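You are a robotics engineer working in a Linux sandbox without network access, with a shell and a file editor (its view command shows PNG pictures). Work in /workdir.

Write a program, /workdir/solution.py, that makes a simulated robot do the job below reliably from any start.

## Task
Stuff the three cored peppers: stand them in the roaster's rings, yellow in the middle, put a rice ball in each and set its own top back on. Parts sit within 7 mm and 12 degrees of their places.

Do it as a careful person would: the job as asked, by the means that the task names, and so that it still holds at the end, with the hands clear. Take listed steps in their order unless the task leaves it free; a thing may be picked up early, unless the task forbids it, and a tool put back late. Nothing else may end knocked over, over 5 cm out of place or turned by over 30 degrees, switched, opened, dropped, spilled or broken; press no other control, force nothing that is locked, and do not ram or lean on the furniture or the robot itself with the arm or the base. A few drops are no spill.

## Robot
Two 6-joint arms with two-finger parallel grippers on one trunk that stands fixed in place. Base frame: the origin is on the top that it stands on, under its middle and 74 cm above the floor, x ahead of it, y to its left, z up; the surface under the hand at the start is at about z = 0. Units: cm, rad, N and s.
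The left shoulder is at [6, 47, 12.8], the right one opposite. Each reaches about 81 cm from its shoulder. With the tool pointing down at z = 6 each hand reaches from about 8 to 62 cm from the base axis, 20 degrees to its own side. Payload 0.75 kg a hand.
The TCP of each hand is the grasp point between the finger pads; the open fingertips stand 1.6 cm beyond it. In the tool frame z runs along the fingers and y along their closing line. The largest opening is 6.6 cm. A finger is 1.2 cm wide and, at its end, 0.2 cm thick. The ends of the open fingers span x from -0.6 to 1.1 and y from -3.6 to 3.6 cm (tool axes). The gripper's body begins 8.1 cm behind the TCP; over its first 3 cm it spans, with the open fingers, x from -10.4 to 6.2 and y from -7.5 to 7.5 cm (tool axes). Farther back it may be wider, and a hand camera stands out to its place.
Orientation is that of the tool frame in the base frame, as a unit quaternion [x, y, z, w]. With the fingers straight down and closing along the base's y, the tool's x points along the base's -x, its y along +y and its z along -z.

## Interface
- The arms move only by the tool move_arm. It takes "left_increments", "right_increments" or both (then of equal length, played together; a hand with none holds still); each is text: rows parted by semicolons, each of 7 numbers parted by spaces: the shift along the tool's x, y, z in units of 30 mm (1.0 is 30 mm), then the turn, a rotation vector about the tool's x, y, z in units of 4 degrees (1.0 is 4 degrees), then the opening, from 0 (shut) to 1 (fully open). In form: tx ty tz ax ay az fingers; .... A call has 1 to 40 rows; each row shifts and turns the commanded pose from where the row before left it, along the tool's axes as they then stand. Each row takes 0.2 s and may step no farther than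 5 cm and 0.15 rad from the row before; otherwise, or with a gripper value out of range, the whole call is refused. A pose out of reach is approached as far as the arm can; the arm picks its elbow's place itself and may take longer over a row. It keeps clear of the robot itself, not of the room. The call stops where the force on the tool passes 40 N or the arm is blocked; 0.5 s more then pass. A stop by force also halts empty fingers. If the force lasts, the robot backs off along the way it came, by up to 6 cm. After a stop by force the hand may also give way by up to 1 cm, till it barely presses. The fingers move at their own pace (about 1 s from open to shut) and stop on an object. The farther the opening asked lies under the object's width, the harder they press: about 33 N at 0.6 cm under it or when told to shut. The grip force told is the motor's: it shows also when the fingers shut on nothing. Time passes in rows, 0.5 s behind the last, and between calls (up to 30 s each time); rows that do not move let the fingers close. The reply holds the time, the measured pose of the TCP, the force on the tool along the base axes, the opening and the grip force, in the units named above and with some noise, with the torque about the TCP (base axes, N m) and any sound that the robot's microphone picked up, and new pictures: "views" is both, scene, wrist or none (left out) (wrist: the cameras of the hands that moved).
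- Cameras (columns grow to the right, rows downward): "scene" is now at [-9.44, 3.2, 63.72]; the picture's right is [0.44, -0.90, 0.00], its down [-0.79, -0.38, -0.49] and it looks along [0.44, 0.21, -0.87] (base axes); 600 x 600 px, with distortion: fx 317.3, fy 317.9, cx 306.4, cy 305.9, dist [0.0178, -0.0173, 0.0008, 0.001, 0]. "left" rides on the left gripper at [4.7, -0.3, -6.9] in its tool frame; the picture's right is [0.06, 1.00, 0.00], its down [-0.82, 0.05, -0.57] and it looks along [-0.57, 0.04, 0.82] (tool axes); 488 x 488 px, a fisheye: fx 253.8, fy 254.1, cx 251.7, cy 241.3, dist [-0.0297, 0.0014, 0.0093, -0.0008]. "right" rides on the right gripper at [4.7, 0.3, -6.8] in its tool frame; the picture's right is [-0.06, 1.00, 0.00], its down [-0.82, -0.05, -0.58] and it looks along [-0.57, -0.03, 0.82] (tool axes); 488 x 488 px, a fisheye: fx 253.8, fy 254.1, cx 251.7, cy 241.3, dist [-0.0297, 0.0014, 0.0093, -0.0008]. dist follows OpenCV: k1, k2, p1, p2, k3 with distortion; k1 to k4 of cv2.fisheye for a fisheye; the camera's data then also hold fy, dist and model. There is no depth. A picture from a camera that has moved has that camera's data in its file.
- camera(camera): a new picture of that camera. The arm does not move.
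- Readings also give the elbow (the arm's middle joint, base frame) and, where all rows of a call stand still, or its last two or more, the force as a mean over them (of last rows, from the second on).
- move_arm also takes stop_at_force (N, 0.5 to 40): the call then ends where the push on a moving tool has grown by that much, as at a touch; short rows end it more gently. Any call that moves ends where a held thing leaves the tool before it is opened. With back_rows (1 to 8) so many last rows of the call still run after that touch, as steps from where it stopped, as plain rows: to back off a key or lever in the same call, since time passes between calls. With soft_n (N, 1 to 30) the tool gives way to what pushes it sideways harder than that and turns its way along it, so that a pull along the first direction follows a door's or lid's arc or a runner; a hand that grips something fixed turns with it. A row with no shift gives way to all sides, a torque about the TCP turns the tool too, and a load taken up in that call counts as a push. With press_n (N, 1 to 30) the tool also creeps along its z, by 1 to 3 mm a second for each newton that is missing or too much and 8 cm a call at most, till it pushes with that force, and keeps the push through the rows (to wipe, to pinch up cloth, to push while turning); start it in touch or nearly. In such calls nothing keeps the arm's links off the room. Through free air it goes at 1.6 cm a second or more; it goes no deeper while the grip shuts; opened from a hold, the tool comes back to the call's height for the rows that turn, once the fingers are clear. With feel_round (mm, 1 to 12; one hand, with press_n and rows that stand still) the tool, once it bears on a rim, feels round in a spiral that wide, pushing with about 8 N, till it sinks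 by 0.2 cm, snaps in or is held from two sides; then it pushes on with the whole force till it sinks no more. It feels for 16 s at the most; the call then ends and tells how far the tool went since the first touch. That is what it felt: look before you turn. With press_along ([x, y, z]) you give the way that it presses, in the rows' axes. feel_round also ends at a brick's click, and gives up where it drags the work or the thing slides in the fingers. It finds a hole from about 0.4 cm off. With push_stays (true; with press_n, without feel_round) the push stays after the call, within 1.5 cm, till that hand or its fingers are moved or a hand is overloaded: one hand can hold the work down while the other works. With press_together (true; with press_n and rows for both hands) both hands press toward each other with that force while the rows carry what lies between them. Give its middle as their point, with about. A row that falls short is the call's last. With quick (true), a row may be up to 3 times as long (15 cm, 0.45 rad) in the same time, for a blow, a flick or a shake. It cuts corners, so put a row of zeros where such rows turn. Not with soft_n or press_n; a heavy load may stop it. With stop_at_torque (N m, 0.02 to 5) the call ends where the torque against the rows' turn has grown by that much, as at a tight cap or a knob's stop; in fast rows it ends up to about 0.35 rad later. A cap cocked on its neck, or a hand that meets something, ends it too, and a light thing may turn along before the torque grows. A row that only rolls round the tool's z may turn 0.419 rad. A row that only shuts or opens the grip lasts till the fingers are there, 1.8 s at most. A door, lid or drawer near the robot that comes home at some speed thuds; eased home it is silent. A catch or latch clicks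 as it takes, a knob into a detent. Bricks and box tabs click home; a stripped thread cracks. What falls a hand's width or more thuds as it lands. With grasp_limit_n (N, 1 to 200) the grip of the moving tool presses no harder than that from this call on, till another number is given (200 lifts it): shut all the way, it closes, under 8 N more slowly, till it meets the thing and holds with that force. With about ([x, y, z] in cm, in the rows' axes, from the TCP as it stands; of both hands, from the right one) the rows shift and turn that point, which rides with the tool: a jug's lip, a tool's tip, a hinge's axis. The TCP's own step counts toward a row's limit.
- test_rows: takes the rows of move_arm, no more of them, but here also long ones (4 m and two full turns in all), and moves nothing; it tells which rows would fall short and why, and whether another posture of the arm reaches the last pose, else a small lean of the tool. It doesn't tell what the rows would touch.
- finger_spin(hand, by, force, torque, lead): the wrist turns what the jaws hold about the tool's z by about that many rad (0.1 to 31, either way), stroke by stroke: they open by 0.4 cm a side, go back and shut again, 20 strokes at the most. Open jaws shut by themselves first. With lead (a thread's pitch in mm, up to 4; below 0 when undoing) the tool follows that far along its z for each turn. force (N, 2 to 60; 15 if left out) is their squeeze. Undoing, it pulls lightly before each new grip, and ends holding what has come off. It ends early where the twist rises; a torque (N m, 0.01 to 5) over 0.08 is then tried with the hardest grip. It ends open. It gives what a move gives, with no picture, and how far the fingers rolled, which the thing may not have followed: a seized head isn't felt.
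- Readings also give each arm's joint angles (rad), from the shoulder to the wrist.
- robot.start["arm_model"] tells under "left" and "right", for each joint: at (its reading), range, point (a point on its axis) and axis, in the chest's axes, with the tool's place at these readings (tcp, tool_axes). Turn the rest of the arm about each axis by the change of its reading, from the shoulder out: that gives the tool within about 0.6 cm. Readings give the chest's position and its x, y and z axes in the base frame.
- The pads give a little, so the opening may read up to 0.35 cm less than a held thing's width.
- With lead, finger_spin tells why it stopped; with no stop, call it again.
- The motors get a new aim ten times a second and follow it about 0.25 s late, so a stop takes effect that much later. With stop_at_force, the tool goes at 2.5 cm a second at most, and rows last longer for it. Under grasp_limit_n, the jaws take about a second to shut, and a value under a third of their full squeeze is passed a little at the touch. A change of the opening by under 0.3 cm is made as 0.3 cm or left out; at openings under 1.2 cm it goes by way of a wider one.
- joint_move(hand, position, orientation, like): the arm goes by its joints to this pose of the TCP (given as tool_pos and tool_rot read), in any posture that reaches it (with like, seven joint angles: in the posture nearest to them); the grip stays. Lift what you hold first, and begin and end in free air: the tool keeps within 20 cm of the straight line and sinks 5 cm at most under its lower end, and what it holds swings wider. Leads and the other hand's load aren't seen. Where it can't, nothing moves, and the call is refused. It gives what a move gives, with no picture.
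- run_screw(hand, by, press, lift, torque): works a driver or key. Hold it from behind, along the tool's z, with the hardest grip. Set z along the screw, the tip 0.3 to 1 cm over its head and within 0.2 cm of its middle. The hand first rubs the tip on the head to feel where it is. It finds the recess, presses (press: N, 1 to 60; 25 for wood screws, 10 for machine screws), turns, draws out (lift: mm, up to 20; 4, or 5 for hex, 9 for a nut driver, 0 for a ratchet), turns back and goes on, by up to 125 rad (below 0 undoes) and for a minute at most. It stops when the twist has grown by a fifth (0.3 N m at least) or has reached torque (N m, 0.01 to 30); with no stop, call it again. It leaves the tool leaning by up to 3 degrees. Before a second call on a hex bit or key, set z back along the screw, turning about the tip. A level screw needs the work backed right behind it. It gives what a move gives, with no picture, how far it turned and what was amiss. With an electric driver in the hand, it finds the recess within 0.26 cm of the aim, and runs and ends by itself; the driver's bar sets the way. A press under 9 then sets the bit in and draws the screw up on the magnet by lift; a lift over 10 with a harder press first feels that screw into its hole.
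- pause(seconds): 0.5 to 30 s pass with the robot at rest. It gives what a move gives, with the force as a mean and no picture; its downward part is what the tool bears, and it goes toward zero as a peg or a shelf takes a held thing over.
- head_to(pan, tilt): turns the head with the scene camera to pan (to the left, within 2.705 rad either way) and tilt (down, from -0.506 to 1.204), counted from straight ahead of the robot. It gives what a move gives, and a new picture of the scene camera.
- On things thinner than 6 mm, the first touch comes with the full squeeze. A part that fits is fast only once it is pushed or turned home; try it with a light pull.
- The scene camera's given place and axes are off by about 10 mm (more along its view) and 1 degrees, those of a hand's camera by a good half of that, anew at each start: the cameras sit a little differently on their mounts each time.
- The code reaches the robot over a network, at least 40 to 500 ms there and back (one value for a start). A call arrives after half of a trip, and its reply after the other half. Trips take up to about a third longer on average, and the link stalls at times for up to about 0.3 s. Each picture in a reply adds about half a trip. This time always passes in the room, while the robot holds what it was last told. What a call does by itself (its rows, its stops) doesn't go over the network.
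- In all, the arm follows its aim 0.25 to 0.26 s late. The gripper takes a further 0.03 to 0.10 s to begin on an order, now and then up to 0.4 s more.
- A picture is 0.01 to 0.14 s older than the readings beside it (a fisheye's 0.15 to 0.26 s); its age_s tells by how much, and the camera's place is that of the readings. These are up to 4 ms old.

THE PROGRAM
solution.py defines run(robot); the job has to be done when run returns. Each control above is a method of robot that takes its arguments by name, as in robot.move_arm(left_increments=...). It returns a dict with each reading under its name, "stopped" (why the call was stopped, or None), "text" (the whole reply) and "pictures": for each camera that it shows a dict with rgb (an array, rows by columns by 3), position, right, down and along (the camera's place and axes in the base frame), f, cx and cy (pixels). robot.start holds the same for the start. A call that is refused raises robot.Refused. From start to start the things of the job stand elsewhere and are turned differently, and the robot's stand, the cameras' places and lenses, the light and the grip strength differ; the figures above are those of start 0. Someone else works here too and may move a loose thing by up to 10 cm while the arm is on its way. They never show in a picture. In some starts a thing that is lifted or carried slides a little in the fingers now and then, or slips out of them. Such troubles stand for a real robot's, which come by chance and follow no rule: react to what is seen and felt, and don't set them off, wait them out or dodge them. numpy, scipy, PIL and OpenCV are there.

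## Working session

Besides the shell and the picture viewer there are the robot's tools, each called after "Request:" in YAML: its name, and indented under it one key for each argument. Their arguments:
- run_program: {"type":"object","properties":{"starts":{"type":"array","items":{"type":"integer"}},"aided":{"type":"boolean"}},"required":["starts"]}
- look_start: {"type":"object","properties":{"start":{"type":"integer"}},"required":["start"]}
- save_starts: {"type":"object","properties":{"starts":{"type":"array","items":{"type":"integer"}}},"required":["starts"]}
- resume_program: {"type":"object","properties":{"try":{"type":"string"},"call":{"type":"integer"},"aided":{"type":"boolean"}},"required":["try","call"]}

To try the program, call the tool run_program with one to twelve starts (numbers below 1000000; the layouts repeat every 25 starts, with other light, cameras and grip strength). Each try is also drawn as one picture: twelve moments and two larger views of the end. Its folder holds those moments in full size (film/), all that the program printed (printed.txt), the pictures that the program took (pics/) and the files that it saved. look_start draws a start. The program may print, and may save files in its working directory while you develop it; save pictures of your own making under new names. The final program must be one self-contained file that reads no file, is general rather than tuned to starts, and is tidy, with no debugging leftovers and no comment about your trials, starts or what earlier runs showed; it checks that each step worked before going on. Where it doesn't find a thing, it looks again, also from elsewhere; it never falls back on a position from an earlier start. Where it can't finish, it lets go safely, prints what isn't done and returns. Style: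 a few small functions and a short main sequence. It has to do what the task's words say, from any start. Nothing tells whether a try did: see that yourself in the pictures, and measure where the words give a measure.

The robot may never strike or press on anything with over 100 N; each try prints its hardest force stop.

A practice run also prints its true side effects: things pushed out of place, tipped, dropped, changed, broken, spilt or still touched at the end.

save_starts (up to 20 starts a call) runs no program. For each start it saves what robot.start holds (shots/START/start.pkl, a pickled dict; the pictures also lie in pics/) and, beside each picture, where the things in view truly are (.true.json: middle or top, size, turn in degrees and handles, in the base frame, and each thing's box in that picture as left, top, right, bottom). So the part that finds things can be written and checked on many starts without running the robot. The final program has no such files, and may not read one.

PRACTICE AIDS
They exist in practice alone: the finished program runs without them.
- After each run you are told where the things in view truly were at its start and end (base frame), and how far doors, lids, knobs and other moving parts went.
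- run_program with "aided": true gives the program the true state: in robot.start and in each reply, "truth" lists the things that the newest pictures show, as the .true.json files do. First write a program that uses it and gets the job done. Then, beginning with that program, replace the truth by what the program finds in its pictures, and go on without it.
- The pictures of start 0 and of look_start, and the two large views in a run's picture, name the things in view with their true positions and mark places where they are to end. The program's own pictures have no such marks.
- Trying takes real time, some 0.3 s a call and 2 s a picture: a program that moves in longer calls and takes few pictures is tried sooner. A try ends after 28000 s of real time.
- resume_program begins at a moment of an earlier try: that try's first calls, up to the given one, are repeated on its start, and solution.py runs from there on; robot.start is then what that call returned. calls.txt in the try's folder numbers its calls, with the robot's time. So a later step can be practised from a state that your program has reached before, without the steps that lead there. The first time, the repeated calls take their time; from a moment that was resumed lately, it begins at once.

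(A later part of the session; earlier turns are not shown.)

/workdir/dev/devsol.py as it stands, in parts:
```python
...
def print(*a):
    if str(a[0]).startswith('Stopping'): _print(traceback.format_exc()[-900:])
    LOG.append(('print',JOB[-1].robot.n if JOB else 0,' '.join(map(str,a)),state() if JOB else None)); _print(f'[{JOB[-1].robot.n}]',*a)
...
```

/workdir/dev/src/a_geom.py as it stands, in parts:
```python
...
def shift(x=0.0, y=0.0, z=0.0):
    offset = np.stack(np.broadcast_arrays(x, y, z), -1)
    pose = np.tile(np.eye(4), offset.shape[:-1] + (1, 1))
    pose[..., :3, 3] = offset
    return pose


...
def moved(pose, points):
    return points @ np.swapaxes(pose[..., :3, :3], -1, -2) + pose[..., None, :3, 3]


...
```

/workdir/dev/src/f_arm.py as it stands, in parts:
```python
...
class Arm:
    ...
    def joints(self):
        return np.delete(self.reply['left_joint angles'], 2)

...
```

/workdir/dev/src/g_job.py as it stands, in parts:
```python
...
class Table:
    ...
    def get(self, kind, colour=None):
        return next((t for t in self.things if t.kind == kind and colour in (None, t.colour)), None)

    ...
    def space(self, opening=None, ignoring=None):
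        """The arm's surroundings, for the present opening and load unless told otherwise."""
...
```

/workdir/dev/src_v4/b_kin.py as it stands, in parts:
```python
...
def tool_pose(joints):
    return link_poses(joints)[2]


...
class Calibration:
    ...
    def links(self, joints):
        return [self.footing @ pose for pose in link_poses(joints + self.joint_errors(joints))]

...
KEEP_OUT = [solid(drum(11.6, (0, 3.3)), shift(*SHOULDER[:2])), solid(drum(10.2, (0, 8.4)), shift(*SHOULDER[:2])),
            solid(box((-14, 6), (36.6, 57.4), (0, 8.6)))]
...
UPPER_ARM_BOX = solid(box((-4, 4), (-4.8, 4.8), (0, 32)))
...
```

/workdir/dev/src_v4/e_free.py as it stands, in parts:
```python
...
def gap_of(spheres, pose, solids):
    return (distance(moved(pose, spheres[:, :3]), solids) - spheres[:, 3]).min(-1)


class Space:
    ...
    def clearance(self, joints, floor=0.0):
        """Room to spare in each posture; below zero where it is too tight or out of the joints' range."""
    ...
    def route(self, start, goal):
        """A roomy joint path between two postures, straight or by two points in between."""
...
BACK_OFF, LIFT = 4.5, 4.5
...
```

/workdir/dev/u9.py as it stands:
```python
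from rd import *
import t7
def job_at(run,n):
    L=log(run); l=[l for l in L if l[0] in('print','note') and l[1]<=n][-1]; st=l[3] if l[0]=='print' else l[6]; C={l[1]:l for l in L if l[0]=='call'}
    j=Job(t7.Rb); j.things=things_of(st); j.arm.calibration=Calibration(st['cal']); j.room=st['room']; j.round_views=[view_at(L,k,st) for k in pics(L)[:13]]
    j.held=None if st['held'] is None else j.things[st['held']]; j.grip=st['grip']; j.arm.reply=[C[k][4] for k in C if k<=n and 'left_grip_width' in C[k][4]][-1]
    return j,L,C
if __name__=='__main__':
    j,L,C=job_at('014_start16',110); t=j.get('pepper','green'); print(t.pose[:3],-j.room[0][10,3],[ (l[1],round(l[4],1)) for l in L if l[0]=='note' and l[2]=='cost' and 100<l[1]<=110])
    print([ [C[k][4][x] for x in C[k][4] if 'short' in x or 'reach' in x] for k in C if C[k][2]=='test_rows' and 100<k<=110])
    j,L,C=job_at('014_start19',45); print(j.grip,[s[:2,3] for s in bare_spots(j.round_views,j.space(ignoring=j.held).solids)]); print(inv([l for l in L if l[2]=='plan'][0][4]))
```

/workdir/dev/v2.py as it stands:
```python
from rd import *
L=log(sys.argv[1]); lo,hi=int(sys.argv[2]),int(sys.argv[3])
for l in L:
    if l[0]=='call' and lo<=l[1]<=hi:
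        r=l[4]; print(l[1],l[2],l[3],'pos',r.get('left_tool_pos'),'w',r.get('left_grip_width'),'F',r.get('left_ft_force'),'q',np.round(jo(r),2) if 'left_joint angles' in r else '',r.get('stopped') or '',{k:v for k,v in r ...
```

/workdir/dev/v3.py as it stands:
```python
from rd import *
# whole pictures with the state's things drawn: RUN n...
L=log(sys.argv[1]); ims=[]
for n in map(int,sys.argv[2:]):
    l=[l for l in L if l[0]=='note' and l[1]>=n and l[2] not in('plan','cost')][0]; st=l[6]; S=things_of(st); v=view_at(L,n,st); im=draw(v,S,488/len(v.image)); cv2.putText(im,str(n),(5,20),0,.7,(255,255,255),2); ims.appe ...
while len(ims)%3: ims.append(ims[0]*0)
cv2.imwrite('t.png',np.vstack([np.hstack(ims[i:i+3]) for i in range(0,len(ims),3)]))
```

Request:
run_program:
  starts: [60,61,62,63,64,65,66,67,68,69]

```text
start 60: the program ran to its end; ended at 792 s after 305 calls; force stops 0; side effects: none; picture: runs/021_start60/film.png
truly, at the start (base frame, cm): pepper roaster middle [39.2, 19.6, 1.6], turned -96.0 degrees; cored red pepper middle [40.7, 41.2, 3.8], turned 120.0 degrees; rice ball middle [26.3, -8.1, 2.3], turned -79.0 degrees; red pepper top middle [29.5, 51.8, 3.0], turned -90.0 degrees; cored yellow pepper middle [21.6, 25.8, 2.8], turned 150.0 degrees; rice ball middle [33.0, -5.8, 2.3], turned -9.0 degrees; yellow pepper top middle [38.3, 51.9, 3.0], turned 0.0 degrees; cored green pepper middle [18.2, 55.1, 2.8], turned 29.0 degrees; rice ball middle [40.0, -5.4, 2.3], turned 61.0 degrees; green pepper top middle [64.6, 47.5, 2.0], turned -128.0 degrees; freezer caddy middle [35.8, -47.1, 1.1], turned -90.0 degrees; bamboo chopping board middle [38.3, 47.3, 0.5], turned -90.0 degrees; leaflet middle [63.2, -47.1, 13.3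], turned -90.0 degrees; orange pepper wedge middle [37.3, -28.6, 2.3], turned 70.0 degrees; mixed pepper tub middle [43.3, -65.6, 2.7], turned -90.0 degrees; green pepper wedge middle [45.1, -28.2, 2.3], turned -120.0 degrees
truly, at the end (base frame, cm): pepper roaster middle [39.2, 19.6, 1.6], turned -96.0 degrees; cored red pepper middle [40.1, 27.8, 3.2], turned 83.0 degrees; red pepper top middle [40.1, 27.8, 7.9], turned -98.0 degrees; cored yellow pepper middle [39.1, 19.6, 3.2], turned 172.0 degrees; yellow pepper top middle [39.0, 19.5, 7.9], turned -9.0 degrees; cored green pepper middle [38.4, 11.4, 3.2], turned -8.0 degrees; green pepper top middle [38.4, 11.6, 7.9], turned 78.0 degrees; freezer caddy middle [35.8, -47.1, 1.1], turned -90.0 degrees; bamboo chopping board middle [38.3, 47.3, 0.5], turned -90.0 degrees; green pepper wedge middle [29.8, -28.4, 2.3], turned -75.0 degrees; orange pepper wedge middle [37.3, -28.6, 2.3], turned 70.0 degrees; leaflet middle [63.2, 18.9, 13.3], turned -90.0 degrees; green pepper wedge middle [45.1, -28.2, 2.3], turned -120.0 degrees; small white chopping board middle [37.3, -24.6, 0.5], turned -90.0 degrees; red pepper wedge middle [30.0, -20.8, 2.3], turned -110.0 degrees; green pepper wedge middle [37.4, -20.6, 2.3], turned 110.0 degrees
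[305] Done.
t=791 calls=305 cpu=28 mem=207

start 61: the program ran to its end; ended at 771 s after 309 calls; force stops 0; side effects: none; picture: runs/021_start61/film.png
truly, at the start (base frame, cm): pepper roaster middle [27.4, 21.9, 1.6], turned 9.0 degrees; cored red pepper middle [32.4, 36.7, 3.8], turned 161.0 degrees; rice ball middle [21.8, -12.5, 2.3], turned -75.0 degrees; red pepper top middle [19.2, 48.0, 3.0], turned 144.0 degrees; cored yellow pepper middle [29.0, 4.0, 2.8], turned 98.0 degrees; rice ball middle [28.3, -9.7, 2.3], turned -5.0 degrees; yellow pepper top middle [57.3, 41.1, 2.0], turned 54.0 degrees; cored green pepper middle [34.7, 53.4, 2.8], turned -65.0 degrees; rice ball middle [35.4, -8.9, 2.3], turned 65.0 degrees; green pepper top middle [46.5, 50.8, 2.5], turned -108.0 degrees; oblong plate middle [28.5, -10.2, 0.6], turned -75.0 degrees; green pepper wedge middle [32.4, -25.6, 2.3], turned 110.0 degrees; yellow pepper wedge middle [39.9, -25.8, 2.3], turned -65.0 degrees; red pepper wedge middle [25.0, -25.8, 2.3], turned -110.0 degrees; leaflet middle [58.1, 12.9, 13.3], turned -90.0 degrees; bamboo chopping board middle [30.8, 42.0, 0.5], turned -96.0 degrees
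truly, at the end (base frame, cm): pepper roaster middle [27.4, 21.9, 1.6], turned 9.0 degrees; cored red pepper middle [19.5, 20.6, 3.2], turned 100.0 degrees; red pepper top middle [19.6, 20.7, 7.9], turned 8.0 degrees; cored yellow pepper middle [27.4, 22.2, 3.2], turned 100.0 degrees; yellow pepper top middle [27.6, 22.2, 7.9], turned -78.0 degrees; cored green pepper middle [35.6, 23.0, 3.2], turned -82.0 degrees; green pepper top middle [35.6, 23.0, 7.9], turned -172.0 degrees; orange pepper wedge middle [32.3, -33.6, 2.3], turned 70.0 degrees; bamboo chopping board middle [30.8, 42.0, 0.5], turned -96.0 degrees; green pepper wedge middle [24.8, -33.4, 2.3], turned -75.0 degrees; green pepper wedge middle [40.1, -33.2, 2.3], turned -120.0 degrees; freezer caddy middle [30.8, -52.1, 1.1], turned -90.0 degrees; small white chopping board middle [32.3, -29.6, 0.5], turned -90.0 degrees; leaflet middle [58.1, 12.9, 13.3], turned -90.0 degrees; green pepper wedge middle [32.4, -25.6, 2.3], turned 110.0 degrees; red pepper wedge middle [25.0, -25.8, 2.3], turned -110.0 degrees
[309] Done.
t=771 calls=309 cpu=32 mem=208

start 62: the program ran to its end; ended at 873 s after 329 calls; force stops 0; side effects: none; picture: runs/021_start62/film.png
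truly, at the start (base frame, cm): pepper roaster middle [35.8, 28.5, 1.6], turned -12.0 degrees; cored red pepper middle [47.8, 68.5, 2.8], turned -41.0 degrees; rice ball middle [20.7, 9.2, 2.3], turned -120.0 degrees; red pepper top middle [19.0, 57.4, 3.0], turned 21.0 degrees; cored yellow pepper middle [20.4, 42.7, 2.8], turned -174.0 degrees; rice ball middle [27.3, 6.6, 2.3], turned -50.0 degrees; yellow pepper top middle [40.8, 43.1, 2.0], turned 150.0 degrees; cored green pepper middle [58.2, 59.9, 2.8], turned 4.0 degrees; rice ball middle [32.8, 2.2, 2.3], turned 20.0 degrees; green pepper top middle [40.3, 53.3, 3.0], turned -95.0 degrees; mixed pepper tub middle [43.3, -55.6, 2.7], turned -90.0 degrees; freezer caddy middle [35.8, -37.1, 1.1], turned -90.0 degrees; green pepper tub middle [29.8, -55.6, 2.7], turned -90.0 degrees; bamboo chopping board middle [31.0, 59.8, 0.5], turned -96.0 degrees; leaflet middle [63.2, -37.1, 13.3], turned -90.0 degrees; orange pepper wedge middle [37.3, -18.6, 2.3], turned 70.0 degrees
truly, at the end (base frame, cm): pepper roaster middle [35.8, 28.5, 1.6], turned -12.0 degrees; cored red pepper middle [44.0, 27.1, 3.2], turned -101.0 degrees; red pepper top middle [44.1, 27.3, 7.9], turned -12.0 degrees; cored yellow pepper middle [36.0, 28.5, 3.2], turned 166.0 degrees; yellow pepper top middle [36.0, 28.5, 7.9], turned 73.0 degrees; cored green pepper middle [27.9, 30.2, 3.2], turned -102.0 degrees; green pepper top middle [28.0, 30.3, 7.9], turned -103.0 degrees; leaflet middle [62.9, 31.5, 13.3], turned -89.0 degrees; freezer caddy middle [35.8, -37.1, 1.1], turned -90.0 degrees; green pepper tub middle [29.8, -55.6, 2.7], turned -90.0 degrees; mixed pepper tub middle [43.3, -55.6, 2.7], turned -90.0 degrees;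 green pepper wedge middle [29.8, -18.4, 2.3], turned -75.0 degrees; orange pepper wedge middle [37.3, -18.6, 2.3], turned 70.0 degrees; oblong plate middle [27.0, 6.1, 0.6], turned -120.0 degrees; leaflet middle [63.2, -37.1, 13.3], turned -90.0 degrees; green pepper wedge middle [45.1, -18.2, 2.3], turned -120.0 degrees
[44] Looking again: the yellow pepper is not where it was
[329] Done.
t=873 calls=329 cpu=41 mem=204

start 63: the program ran to its end; ended at 907 s after 325 calls; force stops 0; side effects: none; picture: runs/021_start63/film.png
truly, at the start (base frame, cm): pepper roaster middle [31.2, 16.2, 1.6], turned -89.0 degrees; cored red pepper middle [51.5, 44.8, 2.8], turned -97.0 degrees; rice ball middle [14.3, -10.7, 2.3], turned -77.0 degrees; red pepper top middle [18.2, 33.6, 2.7], turned 87.0 degrees; cored yellow pepper middle [10.9, 17.3, 2.8], turned 153.0 degrees; rice ball middle [20.8, -8.1, 2.3], turned -7.0 degrees; yellow pepper top middle [33.8, 37.9, 3.0], turned 179.0 degrees; cored green pepper middle [25.9, 56.8, 2.8], turned 133.0 degrees; rice ball middle [27.9, -7.4, 2.3], turned 63.0 degrees; green pepper top middle [43.1, 25.5, 2.0], turned 39.0 degrees; oblong plate middle [21.0, -8.6, 0.6], turned -77.0 degrees; bamboo chopping board middle [32.8, 42.1, 0.5], turned -90.0 degrees; green pepper wedge middle [32.4, -25.6, 2.3], turned 110.0 degrees; red pepper wedge middle [25.0, -25.8, 2.3], turned -110.0 degrees; leaflet middle [58.2, 13.9, 13.3], turned -90.0 degrees; yellow pepper wedge middle [39.9, -25.8, 2.3], turned -65.0 degrees
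truly, at the end (base frame, cm): pepper roaster middle [31.2, 16.2, 1.6], turned -89.0 degrees; cored red pepper middle [31.3, 7.6, 3.2], turned -180.0 degrees; rice ball middle [14.3, -10.7, 2.3], turned -77.0 degrees; red pepper top middle [18.2, 33.6, 2.7], turned 87.0 degrees; cored yellow pepper middle [15.6, 8.3, 2.8], turned 148.0 degrees; rice ball middle [20.8, -8.1, 2.3], turned -7.0 degrees; yellow pepper top middle [33.8, 37.9, 3.0], turned 179.0 degrees; cored green pepper middle [30.9, 24.4, 3.2], turned 90.0 degrees; rice ball middle [27.9, -7.4, 2.3], turned 63.0 degrees; green pepper top middle [43.1, 25.5, 2.0], turned 39.0 degrees; bamboo chopping board middle [32.8, 42.1, 0.5], turned -90.0 degrees; orange pepper wedge middle [32.2, -33.6, 2.3], turned 70.0 degrees; green pepper wedge middle [24.7, -33.4, 2.3], turned -75.0 degrees; green pepper wedge middle [40.1, -33.2, 2.3], turned -120.0 degrees; leaflet middle [58.2, 13.9, 13.3], turned -90.0 degrees; freezer caddy middle [30.8, -52.1, 1.1], turned -90.0 degrees
[39] Looking again: the yellow pepper is not where it was
[135] Looking again: the roaster is not where it was
[151] Looking again: the roaster is not where it was
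[167] Looking again: the roaster is not where it was
[182] Looking again: the roaster is not where it was
[197] Looking again: the roaster is not where it was
[213] Looking again: the roaster is not where it was
[229] Looking again: the roaster is not where it was
[244] Looking again: the roaster is not where it was
[260] Looking again: the roaster is not where it was
[276] Looking again: the roaster is not where it was
[292] Looking again: the roaster is not where it was
[308] Looking again: the roaster is not where it was
[325] Not done: yellow pepper: not in its ring; yellow pepper: no rice ball; yellow pepper: top not on; red pepper: no rice ball; red pepper: top not on; green pepper: no rice ball; green pepper: top not on
t=907 calls=325 cpu=44 mem=207

start 64: the program ran to its end; ended at 822 s after 327 calls; force stops 0; side effects: none; picture: runs/021_start64/film.png
truly, at the start (base frame, cm): pepper roaster middle [25.2, 19.4, 1.6], turned -6.0 degrees; cored red pepper middle [29.8, 61.6, 2.6], turned -96.0 degrees; rice ball middle [26.2, -7.1, 2.3], turned -80.0 degrees; red pepper top middle [19.2, 45.0, 2.6], turned -79.0 degrees; cored yellow pepper middle [46.3, 23.9, 2.8], turned 49.0 degrees; rice ball middle [32.9, -5.0, 2.3], turned -10.0 degrees; yellow pepper top middle [19.3, 33.0, 2.0], turned 88.0 degrees; cored green pepper middle [44.9, 41.6, 3.8], turned -164.0 degrees; rice ball middle [39.9, -4.7, 2.3], turned 60.0 degrees; green pepper top middle [45.9, 54.3, 3.0], turned 19.0 degrees; freezer caddy middle [35.8, -47.1, 1.1], turned -90.0 degrees; leaflet middle [63.2, -47.1, 13.3], turned -90.0 degrees; orange pepper wedge middle [37.3, -28.6, 2.3], turned 70.0 degrees; mixed pepper tub middle [43.3, -65.6,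 2.7], turned -90.0 degrees; green pepper wedge middle [45.1, -28.2, 2.3], turned -120.0 degrees; green pepper wedge middle [29.8, -28.4, 2.3], turned -75.0 degrees
truly, at the end (base frame, cm): pepper roaster middle [25.2, 19.4, 1.6], turned -6.0 degrees; cored red pepper middle [33.4, 18.9, 3.2], turned 84.0 degrees; red pepper top middle [33.5, 18.8, 7.9], turned -96.0 degrees; cored yellow pepper middle [25.4, 19.6, 3.2], turned -7.0 degrees; yellow pepper top middle [25.4, 19.6, 7.9], turned 82.0 degrees; cored green pepper middle [17.3, 20.3, 3.2], turned 83.0 degrees; green pepper top middle [17.3, 20.4, 7.9], turned -6.0 degrees; freezer caddy middle [35.8, -47.1, 1.1], turned -90.0 degrees; green pepper wedge middle [29.8, -28.4, 2.3], turned -75.0 degrees; orange pepper wedge middle [37.3, -28.6, 2.3], turned 70.0 degrees; bamboo chopping board middle [34.3, 48.6, 0.5], turned -83.0 degrees; leaflet middle [62.5, 14.2, 13.3], turned -91.0 degrees; green pepper wedge middle [45.1, -28.2, 2.3], turned -120.0 degrees; small white chopping board middle [37.3, -24.6, 0.5], turned -90.0 degrees; red pepper wedge middle [30.0, -20.8, 2.3], turned -110.0 degrees; green pepper wedge middle [37.4, -20.6, 2.3], turned 110.0 degrees
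[327] Done.
t=822 calls=327 cpu=30 mem=204

start 65: the program ran to its end; ended at 876 s after 350 calls; force stops 0; side effects: none; picture: runs/021_start65/film.png
truly, at the start (base frame, cm): pepper roaster middle [33.3, 13.8, 1.6], turned 16.0 degrees; cored red pepper middle [58.2, 48.9, 2.8], turned 31.0 degrees; rice ball middle [29.3, -7.2, 2.3], turned -79.0 degrees; red pepper top middle [20.0, 56.2, 2.0], turned -28.0 degrees; cored yellow pepper middle [36.5, 39.5, 3.8], turned 12.0 degrees; rice ball middle [35.9, -4.8, 2.3], turned -9.0 degrees; yellow pepper top middle [37.4, 49.5, 3.0], turned 167.0 degrees; cored green pepper middle [23.4, 32.7, 2.8], turned 21.0 degrees; rice ball middle [43.0, -4.4, 2.3], turned 61.0 degrees; green pepper top middle [28.1, 45.1, 3.0], turned -166.0 degrees; oblong plate middle [36.0, -5.3, 0.6], turned -79.0 degrees; red pepper wedge middle [30.0, -20.8, 2.3], turned -110.0 degrees; green pepper wedge middle [37.4, -20.6, 2.3], turned 110.0 degrees; bamboo chopping board middle [37.8, 47.1, 0.5], turned -90.0 degrees; yellow pepper wedge middle [44.9, -20.8, 2.3], turned -65.0 degrees; small white chopping board middle [37.3, -24.6, 0.5], turned -90.0 degrees
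truly, at the end (base frame, cm): pepper roaster middle [33.3, 13.8, 1.6], turned 16.0 degrees; cored red pepper middle [41.2, 16.4, 3.2], turned 106.0 degrees; red pepper top middle [41.1, 16.4, 7.9], turned 16.0 degrees; cored yellow pepper middle [33.4, 14.2, 3.2], turned -74.0 degrees; yellow pepper top middle [33.5, 14.1, 7.9], turned 105.0 degrees; cored green pepper middle [25.5, 11.7, 3.2], turned 16.0 degrees; green pepper top middle [25.4, 11.8, 7.9], turned -163.0 degrees; freezer caddy middle [35.8, -47.1, 1.1], turned -90.0 degrees; bamboo chopping board middle [37.8, 47.1, 0.5], turned -90.0 degrees; leaflet middle [63.0, 19.4, 13.3], turned -89.0 degrees; green pepper wedge middle [29.7, -28.4, 2.3], turned -75.0 degrees; orange pepper wedge middle [37.3, -28.6, 2.3], turned 70.0 degrees; green pepper wedge middle [45.1, -28.2, 2.3], turned -120.0 degrees; small white chopping board middle [37.3, -24.6, 0.5], turned -90.0 degrees; red pepper wedge middle [30.0, -20.8, 2.3], turned -110.0 degrees; green pepper wedge middle [37.4, -20.6, 2.3], turned 110.0 degrees
[32] Looking again: the yellow pepper is not where it was
[59] Looking again: the arm stopped: stopped in row 19 (left hand): the held thing left the tool; the commanded pose is now the measured one
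[350] Done.
t=876 calls=350 cpu=36 mem=208

start 66: the program ran to its end; ended at 848 s after 356 calls; force stops 1, the hardest at 43 N; side effects: none; picture: runs/021_start66/film.png
truly, at the start (base frame, cm): pepper roaster middle [15.6, 19.6, 1.6], turned 16.0 degrees; cored red pepper middle [40.0, 30.9, 2.8], turned -74.0 degrees; rice ball middle [20.5, -0.5, 2.3], turned -80.0 degrees; red pepper top middle [16.3, 56.9, 2.5], turned 74.0 degrees; cored yellow pepper middle [35.9, 16.6, 2.8], turned 161.0 degrees; rice ball middle [27.2, 1.7, 2.3], turned -10.0 degrees; yellow pepper top middle [22.2, 44.4, 3.0], turned 129.0 degrees; cored green pepper middle [7.9, 62.2, 2.8], turned -156.0 degrees; rice ball middle [34.3, 2.0, 2.3], turned 60.0 degrees; green pepper top middle [41.0, 54.7, 3.0], turned 86.0 degrees; leaflet middle [58.2, -42.1, 13.3], turned -90.0 degrees; freezer caddy middle [30.8, -42.1, 1.1], turned -90.0 degrees; mixed pepper tub middle [38.3, -60.6, 2.7], turned -90.0 degrees; bamboo chopping board middle [31.9, 50.7, 0.5], turned -94.0 degrees; green pepper tub middle [24.8, -60.6, 2.7], turned -90.0 degrees; green pepper wedge middle [40.1, -23.2, 2.3], turned -120.0 degrees
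truly, at the end (base frame, cm): pepper roaster middle [15.6, 19.6, 1.6], turned 16.0 degrees; cored red pepper middle [23.3, 21.8, 3.2], turned -78.0 degrees; red pepper top middle [23.3, 22.0, 7.9], turned -80.0 degrees; cored yellow pepper middle [15.4, 20.0, 3.2], turned 107.0 degrees; yellow pepper top middle [15.3, 20.1, 7.9], turned 13.0 degrees; cored green pepper middle [7.8, 17.5, 3.2], turned 103.0 degrees; green pepper top middle [7.6, 17.6, 7.9], turned 12.0 degrees; leaflet middle [57.4, 22.0, 13.3], turned -91.0 degrees; freezer caddy middle [30.8, -42.1, 1.1], turned -90.0 degrees; bamboo chopping board middle [31.9, 50.7, 0.5], turned -94.0 degrees; orange pepper wedge middle [32.3, -23.6, 2.3], turned 70.0 degrees; green pepper wedge middle [24.8, -23.4, 2.3], turned -75.0 degrees; mixed pepper tub middle [38.3, -60.6, 2.7], turned -90.0 degrees; green pepper wedge middle [40.1, -23.2, 2.3], turned -120.0 degrees; green pepper tub middle [24.8, -60.6, 2.7], turned -90.0 degrees; leaflet middle [58.2, -42.1, 13.3], turned -90.0 degrees
[44] Looking again: the arm stopped: stopped in row 13 (left hand): the force on the tool passed its limit at 43 N (the readings are from after the stop); the commanded pose is now the measured one
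[356] Done.
t=848 calls=356 cpu=39 mem=207

start 67: the program ran to its end; ended at 800 s after 301 calls; force stops 0; side effects: none; picture: runs/021_start67/film.png
truly, at the start (base frame, cm): pepper roaster middle [40.3, 15.2, 1.6], turned -74.0 degrees; cored red pepper middle [65.8, 41.4, 2.8], turned -30.0 degrees; rice ball middle [21.5, -8.5, 2.3], turned -102.0 degrees; red pepper top middle [23.1, 46.5, 2.7], turned -107.0 degrees; cored yellow pepper middle [24.3, 6.8, 2.8], turned 28.0 degrees; rice ball middle [28.5, -9.0, 2.3], turned -32.0 degrees; yellow pepper top middle [18.8, 32.9, 2.0], turned 129.0 degrees; cored green pepper middle [30.4, 55.0, 2.8], turned -82.0 degrees; rice ball middle [35.1, -11.5, 2.3], turned 38.0 degrees; green pepper top middle [42.4, 46.1, 3.0], turned 172.0 degrees; oblong plate middle [28.4, -9.5, 0.6], turned -102.0 degrees; red pepper wedge middle [30.0, -25.8, 2.3], turned -110.0 degrees; green pepper wedge middle [37.4, -25.6, 2.3], turned 110.0 degrees; bamboo chopping board middle [37.8, 42.1, 0.5], turned -90.0 degrees; yellow pepper wedge middle [44.9, -25.8, 2.3], turned -65.0 degrees; small white chopping board middle [37.3, -29.6, 0.5], turned -90.0 degrees
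truly, at the end (base frame, cm): pepper roaster middle [40.3, 15.2, 1.6], turned -74.0 degrees; cored red pepper middle [42.7, 7.3, 3.2], turned -76.0 degrees; red pepper top middle [42.6, 7.2, 7.9], turned 101.0 degrees; cored yellow pepper middle [40.2, 15.5, 3.2], turned 16.0 degrees; yellow pepper top middle [40.2, 15.7, 7.9], turned 104.0 degrees; cored green pepper middle [37.7, 23.3, 3.2], turned -72.0 degrees; green pepper top middle [37.6, 23.4, 7.9], turned -163.0 degrees; bamboo chopping board middle [37.8, 42.1, 0.5], turned -90.0 degrees; green pepper wedge middle [29.7, -33.4, 2.3], turned -75.0 degrees; orange pepper wedge middle [37.2, -33.6, 2.3], turned 70.0 degrees; freezer caddy middle [35.8, -52.1, 1.1], turned -90.0 degrees; green pepper wedge middle [45.1, -33.2, 2.3], turned -120.0 degrees; small white chopping board middle [37.3, -29.6, 0.5], turned -90.0 degrees; red pepper wedge middle [30.0, -25.8, 2.3], turned -110.0 degrees; green pepper wedge middle [37.4, -25.6, 2.3], turned 110.0 degrees; leaflet middle [63.2, 13.9, 13.3], turned -90.0 degrees
[301] Done.
t=800 calls=301 cpu=27 mem=205

start 68: the program ran to its end; ended at 894 s after 323 calls; force stops 0; side effects: none; picture: runs/021_start68/film.png
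truly, at the start (base frame, cm): pepper roaster middle [31.1, 9.7, 1.6], turned 5.0 degrees; cored red pepper middle [11.5, 28.5, 2.8], turned -170.0 degrees; rice ball middle [20.3, -8.5, 2.3], turned -75.0 degrees; red pepper top middle [24.6, 38.3, 3.0], turned 129.0 degrees; cored yellow pepper middle [43.9, 56.8, 2.8], turned 9.0 degrees; rice ball middle [26.8, -5.7, 2.3], turned -5.0 degrees; yellow pepper top middle [28.2, 22.1, 2.0], turned 61.0 degrees; cored green pepper middle [28.7, 55.4, 2.8], turned 115.0 degrees; rice ball middle [33.9, -4.9, 2.3], turned 65.0 degrees; green pepper top middle [37.6, 26.4, 2.0], turned -121.0 degrees; oblong plate middle [27.0, -6.2, 0.6], turned -75.0 degrees; bamboo chopping board middle [32.8, 42.1, 0.5], turned -90.0 degrees; green pepper wedge middle [32.4, -25.6, 2.3], turned 110.0 degrees; red pepper wedge middle [25.0, -25.8, 2.3], turned -110.0 degrees; yellow pepper wedge middle [39.9, -25.8, 2.3], turned -65.0 degrees; small white chopping board middle [32.3, -29.6, 0.5], turned -90.0 degrees
truly, at the end (base frame, cm): pepper roaster middle [31.1, 9.7, 1.6], turned 5.0 degrees; cored red pepper middle [22.8, 9.1, 3.2], turned -177.0 degrees; red pepper top middle [22.8, 9.1, 7.9], turned 97.0 degrees; cored yellow pepper middle [30.9, 9.7, 3.2], turned -82.0 degrees; yellow pepper top middle [30.8, 9.8, 7.9], turned 95.0 degrees; cored green pepper middle [39.5, 10.2, 3.2], turned 5.0 degrees; green pepper top middle [39.4, 10.2, 7.9], turned -175.0 degrees; bamboo chopping board middle [32.8, 42.1, 0.5], turned -90.0 degrees; orange pepper wedge middle [32.2, -33.6, 2.3], turned 70.0 degrees; green pepper wedge middle [24.7, -33.4, 2.3], turned -75.0 degrees; green pepper wedge middle [40.1, -33.2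, 2.3], turned -120.0 degrees; leaflet middle [58.2, 13.9, 13.3], turned -90.0 degrees; freezer caddy middle [30.8, -52.1, 1.1], turned -90.0 degrees; small white chopping board middle [32.3, -29.6, 0.5], turned -90.0 degrees; green pepper wedge middle [32.4, -25.6, 2.3], turned 110.0 degrees; red pepper wedge middle [25.0, -25.8, 2.3], turned -110.0 degrees
[323] Done.
t=894 calls=323 cpu=35 mem=208

start 69: the program ran to its end; ended at 852 s after 334 calls; force stops 0; side effects: none; picture: runs/021_start69/film.png
truly, at the start (base frame, cm): pepper roaster middle [23.0, 21.0, 1.6], turned -122.0 degrees; cored red pepper middle [46.6, 42.6, 3.8], turned -90.0 degrees; rice ball middle [26.6, -3.4, 2.3], turned -114.0 degrees; red pepper top middle [24.5, 58.6, 2.5], turned 45.0 degrees; cored yellow pepper middle [20.2, 46.8, 2.8], turned -164.0 degrees; rice ball middle [33.4, -5.3, 2.3], turned -44.0 degrees; yellow pepper top middle [41.9, 50.6, 3.0], turned -123.0 degrees; cored green pepper middle [57.7, 54.0, 2.7], turned 109.0 degrees; rice ball middle [39.3, -9.2, 2.3], turned 26.0 degrees; green pepper top middle [41.6, 21.6, 2.0], turned -178.0 degrees; freezer caddy middle [35.8, -47.1, 1.1], turned -90.0 degrees; leaflet middle [63.2, -47.1, 13.3], turned -90.0 degrees; orange pepper wedge middle [37.3, -28.6, 2.3], turned 70.0 degrees; mixed pepper tub middle [43.3, -65.6, 2.7], turned -90.0 degrees; green pepper wedge middle [45.1, -28.2, 2.3], turned -120.0 degrees; green pepper wedge middle [29.8, -28.4, 2.3], turned -75.0 degrees
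truly, at the end (base frame, cm): pepper roaster middle [23.0, 21.0, 1.6], turned -122.0 degrees; cored red pepper middle [18.6, 14.0, 3.2], turned -121.0 degrees; red pepper top middle [18.5, 14.1, 7.9], turned -40.0 degrees; cored yellow pepper middle [23.1, 20.9, 3.2], turned 148.0 degrees; yellow pepper top middle [23.0, 20.8, 7.9], turned 153.0 degrees; cored green pepper middle [27.2, 27.8, 3.2], turned -33.0 degrees; green pepper top middle [27.3, 27.8, 7.9], turned -125.0 degrees; freezer caddy middle [35.8, -47.1, 1.1], turned -90.0 degrees; bamboo chopping board middle [37.8, 47.1, 0.5], turned -90.0 degrees; green pepper wedge middle [29.8, -28.4, 2.3], turned -75.0 degrees; orange pepper wedge middle [37.3, -28.6, 2.3], turned 70.0 degrees; leaflet middle [63.2, 18.9, 13.3], turned -90.0 degrees; green pepper wedge middle [45.1, -28.2, 2.3], turned -120.0 degrees; small white chopping board middle [37.3, -24.6, 0.5], turned -90.0 degrees; red pepper wedge middle [30.0, -20.8, 2.3], turned -110.0 degrees; green pepper wedge middle [37.4, -20.6, 2.3], turned 110.0 degrees
[334] Done.
t=852 calls=334 cpu=35 mem=204
```

```bash
cd /workdir/dev; python rd.py 021_start63 0 185 | sed 's/ in\[[^]]*\]//g' | cut -c1-330; python rd.py 021_start66 0 75 | sed 's/ in\[[^]]*\]//g' | cut -c1-260; python v2.py 021_start66 38 48 | cut -c1-170; rm -f t.png; python v3.py 021_start63 133 135 151
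```

```text
[36] t=128 yellow pepper cost 1.1#1 tilt 0: t39p(3.7/1 0.02)
[39] Looking again: the yellow pepper is not where it was c55r(0.2/0 0.90) c55t(0.1/0 0.93) c55t(0.3/0 0.92) c55t(0.4/0 0.92) c55p(0.0/0 0.00) c55p(5.6/4 0.01)
[57] t=188 red pepper cost 1.2#1 tilt 0: t60p(0.7/0 0.90) t67p(0.4/1 0.66) h71(0.3/0 0.66) h71(0.6/1 0.61) h71(1.0/2 0.67) h71(0.9/2 0.67) h71(11.4/2 0.67) h74(1.1/2 0.64) h74(0.9/2 0.69) h74(1.9/2 0.71) t74r(2.0/0 0.65) h76(0.7/0 0.67) h76(0.8/1 0.65) h76(0.9/1 0.67) h76(0.9/1 0.67) h76(12.4/1 0.67) h79(0.9/1 0.67) h79(0.9/1 0.
[88] t=260 green pepper cost 4.7#1 tilt 30: t91p(0.4/2 0.86) t99p(0.6/1 0.92) h104(0.5/0 0.86) h107(0.6/0 0.80) t107r(1.6/0 0.80) h109(0.3/0 0.75) h113(0.6/0 0.77) PUT115[ 3.4 -0.8  0.4]/0.8 t121p(2.4/1 0.89)
[123] t=338 yellow pepper cost 1.1#1 tilt 1: t125p(1.2/1 0.68) t130p(0.2/0 0.72) h133(0.3/1 0.66) h133(0.3/1 0.64) h133(0.6/3 0.68) h133(0.7/3 0.69) h133(12.0/3 0.69) h135(1.0/1 0.71) W135(112,0.46) t135r(1.9/0 0.39)
[135] Looking again: the roaster is not where it was c148r(1.0/0 0.77) c148t(0.3/0 0.93) c148t(0.2/0 0.91) c148t(0.1/0 0.89) c148p(0.5/0 0.71) c148p(0.7/0 0.91) h151(1.1/0 0.68) h151(1.2/1 0.64) h151(1.5/1 0.69) h151(1.5/1 0.70) h151(10.5/1 0.69) W151(109,0.48) t151r(0.8/0 0.37)
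[151] Looking again: the roaster is not where it was c165r(0.2/0 0.76) c165t(0.2/0 0.90) c165t(0.0/0 0.92) c165t(0.2/0 0.89) c165p(0.9/1 0.67) c165p(0.8/0 0.90) h167(0.4/0 0.69) h167(0.6/0 0.67) h167(0.4/1 0.69) h167(0.4/1 0.69) h167(12.2/1 0.69) t167r(0.8/0 0.41)
[167] Looking again: the roaster is not where it was c180r(0.3/0 0.71) c180t(0.2/0 0.92) c180t(0.1/0 0.92) c180t(0.1/0 0.92) c180p(0.9/1 0.76) c180p(0.8/0 0.93) h182(0.5/0 0.68) h182(0.9/0 0.60) h182(0.9/1 0.70) h182(1.0/1 0.69) h182(12.4/1 0.69) t182r(1.1/0 0.41)
[182] Looking again: the roaster is not where it was

[43] t=161 yellow pepper cost 1.0#1 tilt 0:
[44] STOP stopped in row 13 (left hand): the force on the tool passed its limit at 43 N (the readings are from after the stop); the commanded pose is now the measured one
[44] Looking again: the arm stopped: stopped in row 13 (left hand): the force on the tool passed its limit at 43 N (the readings are from after the stop); the commanded pose is now the measured one c59r(0.2/0 0.85) c59t(0.1/0 0.89) c59t(0.8/0 0.90) c59b(0.1/0 
[61] t=204 yellow pepper cost 1.0#1 tilt 0: t64p(0.3/1 0.76) t68p(1.1/2 0.73) h73(0.7/1 0.74) h75(0.9/1 0.58) h75(0.9/2 0.59) h75(2.6/6 0.60) h75(3.4/9 0.62) h75(9.4/9 0.62) t75r(0.2/0 0.62)
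38 move_arm {'views': 'wrist'} pos [11.46, 59.01, 15.41] w 6.6 F [1.1, -0.1, 2.9] q [-0.44 -0.77  2.52 -0.44  1.56  1.23]  
39 move_arm {} pos [0.91, 58.48, 21.8] w 6.6 F [0.7, -1.0, 1.8] q [-1.17 -0.94  2.37 -0.48  1.71 -1.1 ]  
40 move_arm {} pos [5.64, 61.32, 15.9] w 6.6 F [1.0, 0.4, 2.4] q [-1.83 -0.71  2.41  0.16  1.48 -2.85]  
41 move_arm {'views': 'wrist'} pos [5.64, 61.32, 15.89] w 6.6 F [0.4, -0.3, 2.1] q [-1.83 -0.71  2.41  0.16  1.48 -2.85]  
42 move_arm {} pos [5.66, 61.31, 15.86] w 6.6 F [0.8, -0.3, 2.0] q [-1.83 -0.71  2.41  0.16  1.48 -2.85]  
43 test_rows {} pos None w None F None q   {'every row is in reach': ''}
44 move_arm {} pos [9.61, 63.69, 16.61] w 6.6 F [-0.2, 1.9, 2.1] q [-1.49 -0.59  2.32  0.11  1.46 -2.46] stopped in row 13 (left hand): the force on the tool passed its l
45 move_arm {} pos [9.6, 63.68, 16.6] w 6.6 F [-0.2, 2.2, 1.1] q [-1.49 -0.59  2.32  0.11  1.46 -2.46]  
46 move_arm {} pos [9.6, 63.67, 16.59] w 6.6 F [1.1, 1.2, 1.5] q [-1.49 -0.59  2.32  0.12  1.46 -2.46]  
47 move_arm {} pos [9.59, 63.67, 16.58] w 6.6 F [0.7, 1.6, 1.3] q [-1.49 -0.59  2.32  0.12  1.46 -2.46]  
48 move_arm {} pos [7.0, 59.14, 19.77] w 6.6 F [-0.4, 0.3, 2.0] q [-1.7  -1.04  2.42  0.13  1.49 -2.14]  
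```

View /workdir/dev/t.png

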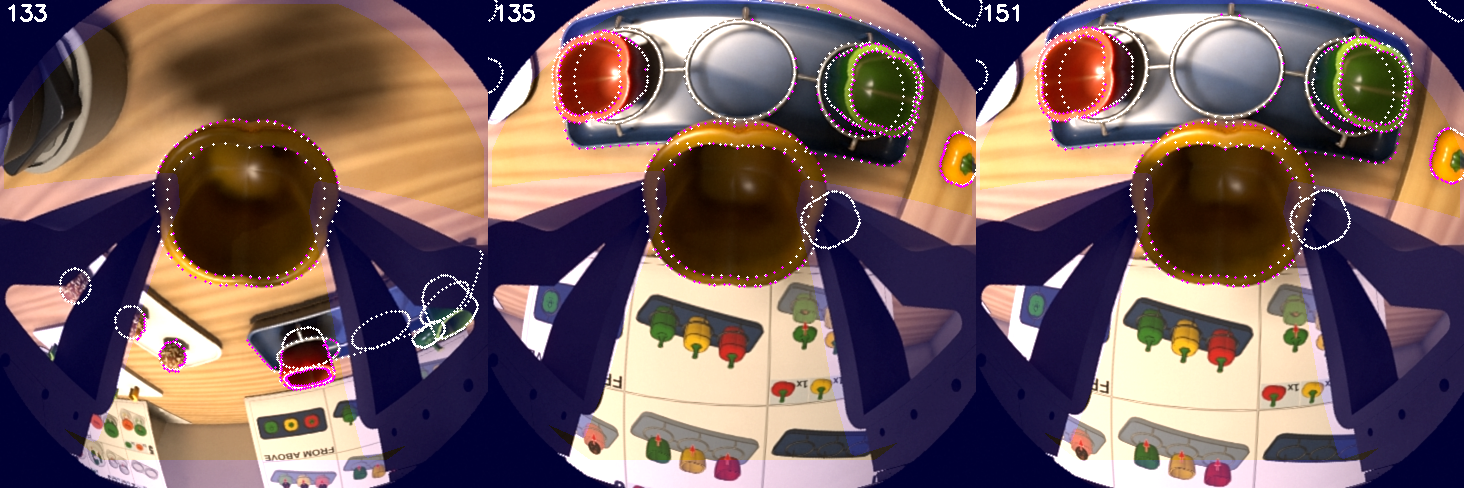

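```bash
cd /workdir/dev; cat > z7.py <<'E'
from u9 import *
j,L,C=job_at('021_start66',43); t=j.get('pepper','yellow'); grasp=[l for l in L if l[0]=='note' and l[2]=='plan'][0][4]
print('walls',-j.room[0][10,3],[ (s[:,3]).round(1)[[4,10,12,13,15,21]] for s in j.room[:2]])
sp=j.space(); path=sp.route(jo(C[42][4]),j.arm.calibration.joints(t.pose@grasp@shift(z=-BACK_OFF)))
up,fo,to=j.arm.calibration.links(path); np.set_printoptions(precision=2)
for k in range(0,14):
    P=moved(to[k],sp.hand[:,:3]); i=np.argmax(P[:,1]+sp.hand[:,3])
    print(k,path[k],to[k][:3,3],'clr %.1f'%sp.clearance(path[k:k+1],5)[0],'wall y %.1f sphere %d'%(P[i,1]+sp.hand[i,3],i),'upper %.1f'%gap_of(sp.hand,inv(up[k])@to[k],[UPPER_ARM_BOX]),'keep %.1f'%gap_of(sp.hand,tool_pose(path[k]),KEEP_OUT),'elbow',fo[k][:3,3])
print(C[44][4]['text'][:900])
E
python z7.py; grep -n "^4[2-5]\b" /workdir/runs/021_start66/calls.txt | cut -c1-200; ls /workdir/runs/021_start66/film
```

```text
walls 69.2 [array([ 99. , -69.2,   9. ,  99. ,  99. ,  99. ], dtype=float32), array([-70.4,  99. ,   9. ,  99. ,  99. ,  99. ], dtype=float32)]
0 [-1.83 -0.71  2.41  0.16  1.48 -2.85] [ 6.2  61.62 16.12] clr -9.0 wall y 68.0 sphere 7 upper 7.0 keep 5.0 elbow [ 9.83 32.67 39.47]
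1 [-1.74 -0.67  2.38  0.16  1.48 -2.74] [ 7.19 62.43 16.36] clr 0.4 wall y 68.8 sphere 7 upper 7.9 keep 5.5 elbow [ 8.41 33.3  39.96]
2 [-1.65 -0.64  2.36  0.15  1.47 -2.63] [ 8.33 63.18 16.57] clr -0.4 wall y 69.6 sphere 7 upper 8.8 keep 6.2 elbow [ 7.12 34.08 40.42]
3 [-1.56 -0.61  2.33  0.14  1.46 -2.52] [ 9.61 63.85 16.75] clr -1.2 wall y 70.4 sphere 7 upper 9.3 keep 6.8 elbow [ 5.98 34.98 40.85]
4 [-1.48 -0.57  2.3   0.14  1.45 -2.4 ] [11.02 64.44 16.9 ] clr -1.9 wall y 71.1 sphere 6 upper 10.1 keep 7.4 elbow [ 5.02 36.   41.24]
5 [-1.39 -0.54  2.28  0.13  1.44 -2.29] [12.57 64.9  17.02] clr -2.5 wall y 71.7 sphere 6 upper 10.8 keep 8.1 elbow [ 4.23 37.09 41.6 ]
6 [-1.3  -0.5   2.25  0.12  1.43 -2.18] [14.24 65.23 17.11] clr -3.1 wall y 72.3 sphere 6 upper 11.7 keep 8.4 elbow [ 3.62 38.24 41.93]
7 [-1.21 -0.47  2.22  0.12  1.42 -2.07] [16.02 65.41 17.17] clr -3.4 wall y 72.6 sphere 6 upper 12.5 keep 8.7 elbow [ 3.2  39.42 42.22]
8 [-1.13 -0.44  2.2   0.11  1.42 -1.96] [17.9  65.41 17.19] clr -3.6 wall y 72.8 sphere 6 upper 13.4 keep 9.8 elbow [ 2.97 40.61 42.48]
9 [-1.04 -0.4   2.17  0.1   1.41 -1.85] [19.85 65.23 17.19] clr -3.5 wall y 72.7 sphere 6 upper 14.3 keep 10.8 elbow [ 2.93 41.78 42.7 ]
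10 [-0.95 -0.37  2.14  0.1   1.4  -1.73] [21.86 64.84 17.15] clr -3.3 wall y 72.5 sphere 6 upper 14.9 keep 11.8 elbow [ 3.07 42.9  42.89]
11 [-0.86 -0.33  2.12  0.09  1.39 -1.62] [23.91 64.24 17.07] clr -2.8 wall y 72.0 sphere 6 upper 15.6 keep 12.6 elbow [ 3.38 43.96 43.04]
12 [-0.77 -0.3   2.09  0.08  1.38 -1.51] [25.98 63.41 16.97] clr -2.1 wall y 71.3 sphere 6 upper 16.3 keep 13.3 elbow [ 3.85 44.93 43.16]
13 [-0.69 -0.27  2.06  0.08  1.37 -1.4 ] [28.03 62.34 16.83] clr -1.1 wall y 70.3 sphere 6 upper 17.1 keep 13.9 elbow [ 4.46 45.79 43.25]
time: 165.4
left_tool_pos: [9.61, 63.69, 16.61]
left_tool_rot: [0.459, 0.886, 0.0, 0.062]
left_ft_force: [-0.2, 1.9, 2.1]
left_wrist_torque: [-0.05, 0.02, -0.01]
left_grip_width: 6.6
left_gripper_force: 0.1
left_joint angles: [-1.491, -0.592, 0.0, 2.316, 0.113, 1.464, -2.463]
left_elbow: [5.11, 35.29, 41.0]
right_tool_pos: [31.98, -42.0, 24.62]
right_tool_rot: [-0.001, 1.0, -0.003, -0.007]
right_ft_force: [-0.2, -0.1, -0.3]
right_wrist_torque: [0.05, -0.03, -0.02]
right_grip_width: 6.6
right_gripper_force: 0.1
right_joint angles: [0.192, -0.302, 0.0, 1.827, -0.002, 1.632, 0.188]
right_elbow: [2.8, -47.61, 43.19]
left joints allow a turn about the tool's z of: [0.524, -5.411]
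chest position: [0.0, 0.01, 12.8]
chest axes: [[1.0, -0.0001, 0.0], [0.0001, 1.0, 0.0], [0.0, 0.0, 1.0]]
head pan, tilt: [0.672, 1.079]
stops so far: 1, the hardest at 43 N
stopped in row 13 (left hand): the force on
42:42 160.7 s move_arm
43:43 162.3 s test_rows
44:44 165.4 s move_arm
45:45 167.3 s move_arm
00_0s.png
01_31s.png
02_76s.png
03_109s.png
04_165s.png
05_202s.png
06_287s.png
07_356s.png
08_499s.png
09_618s.png
10_805s.png
11_848s.png
```

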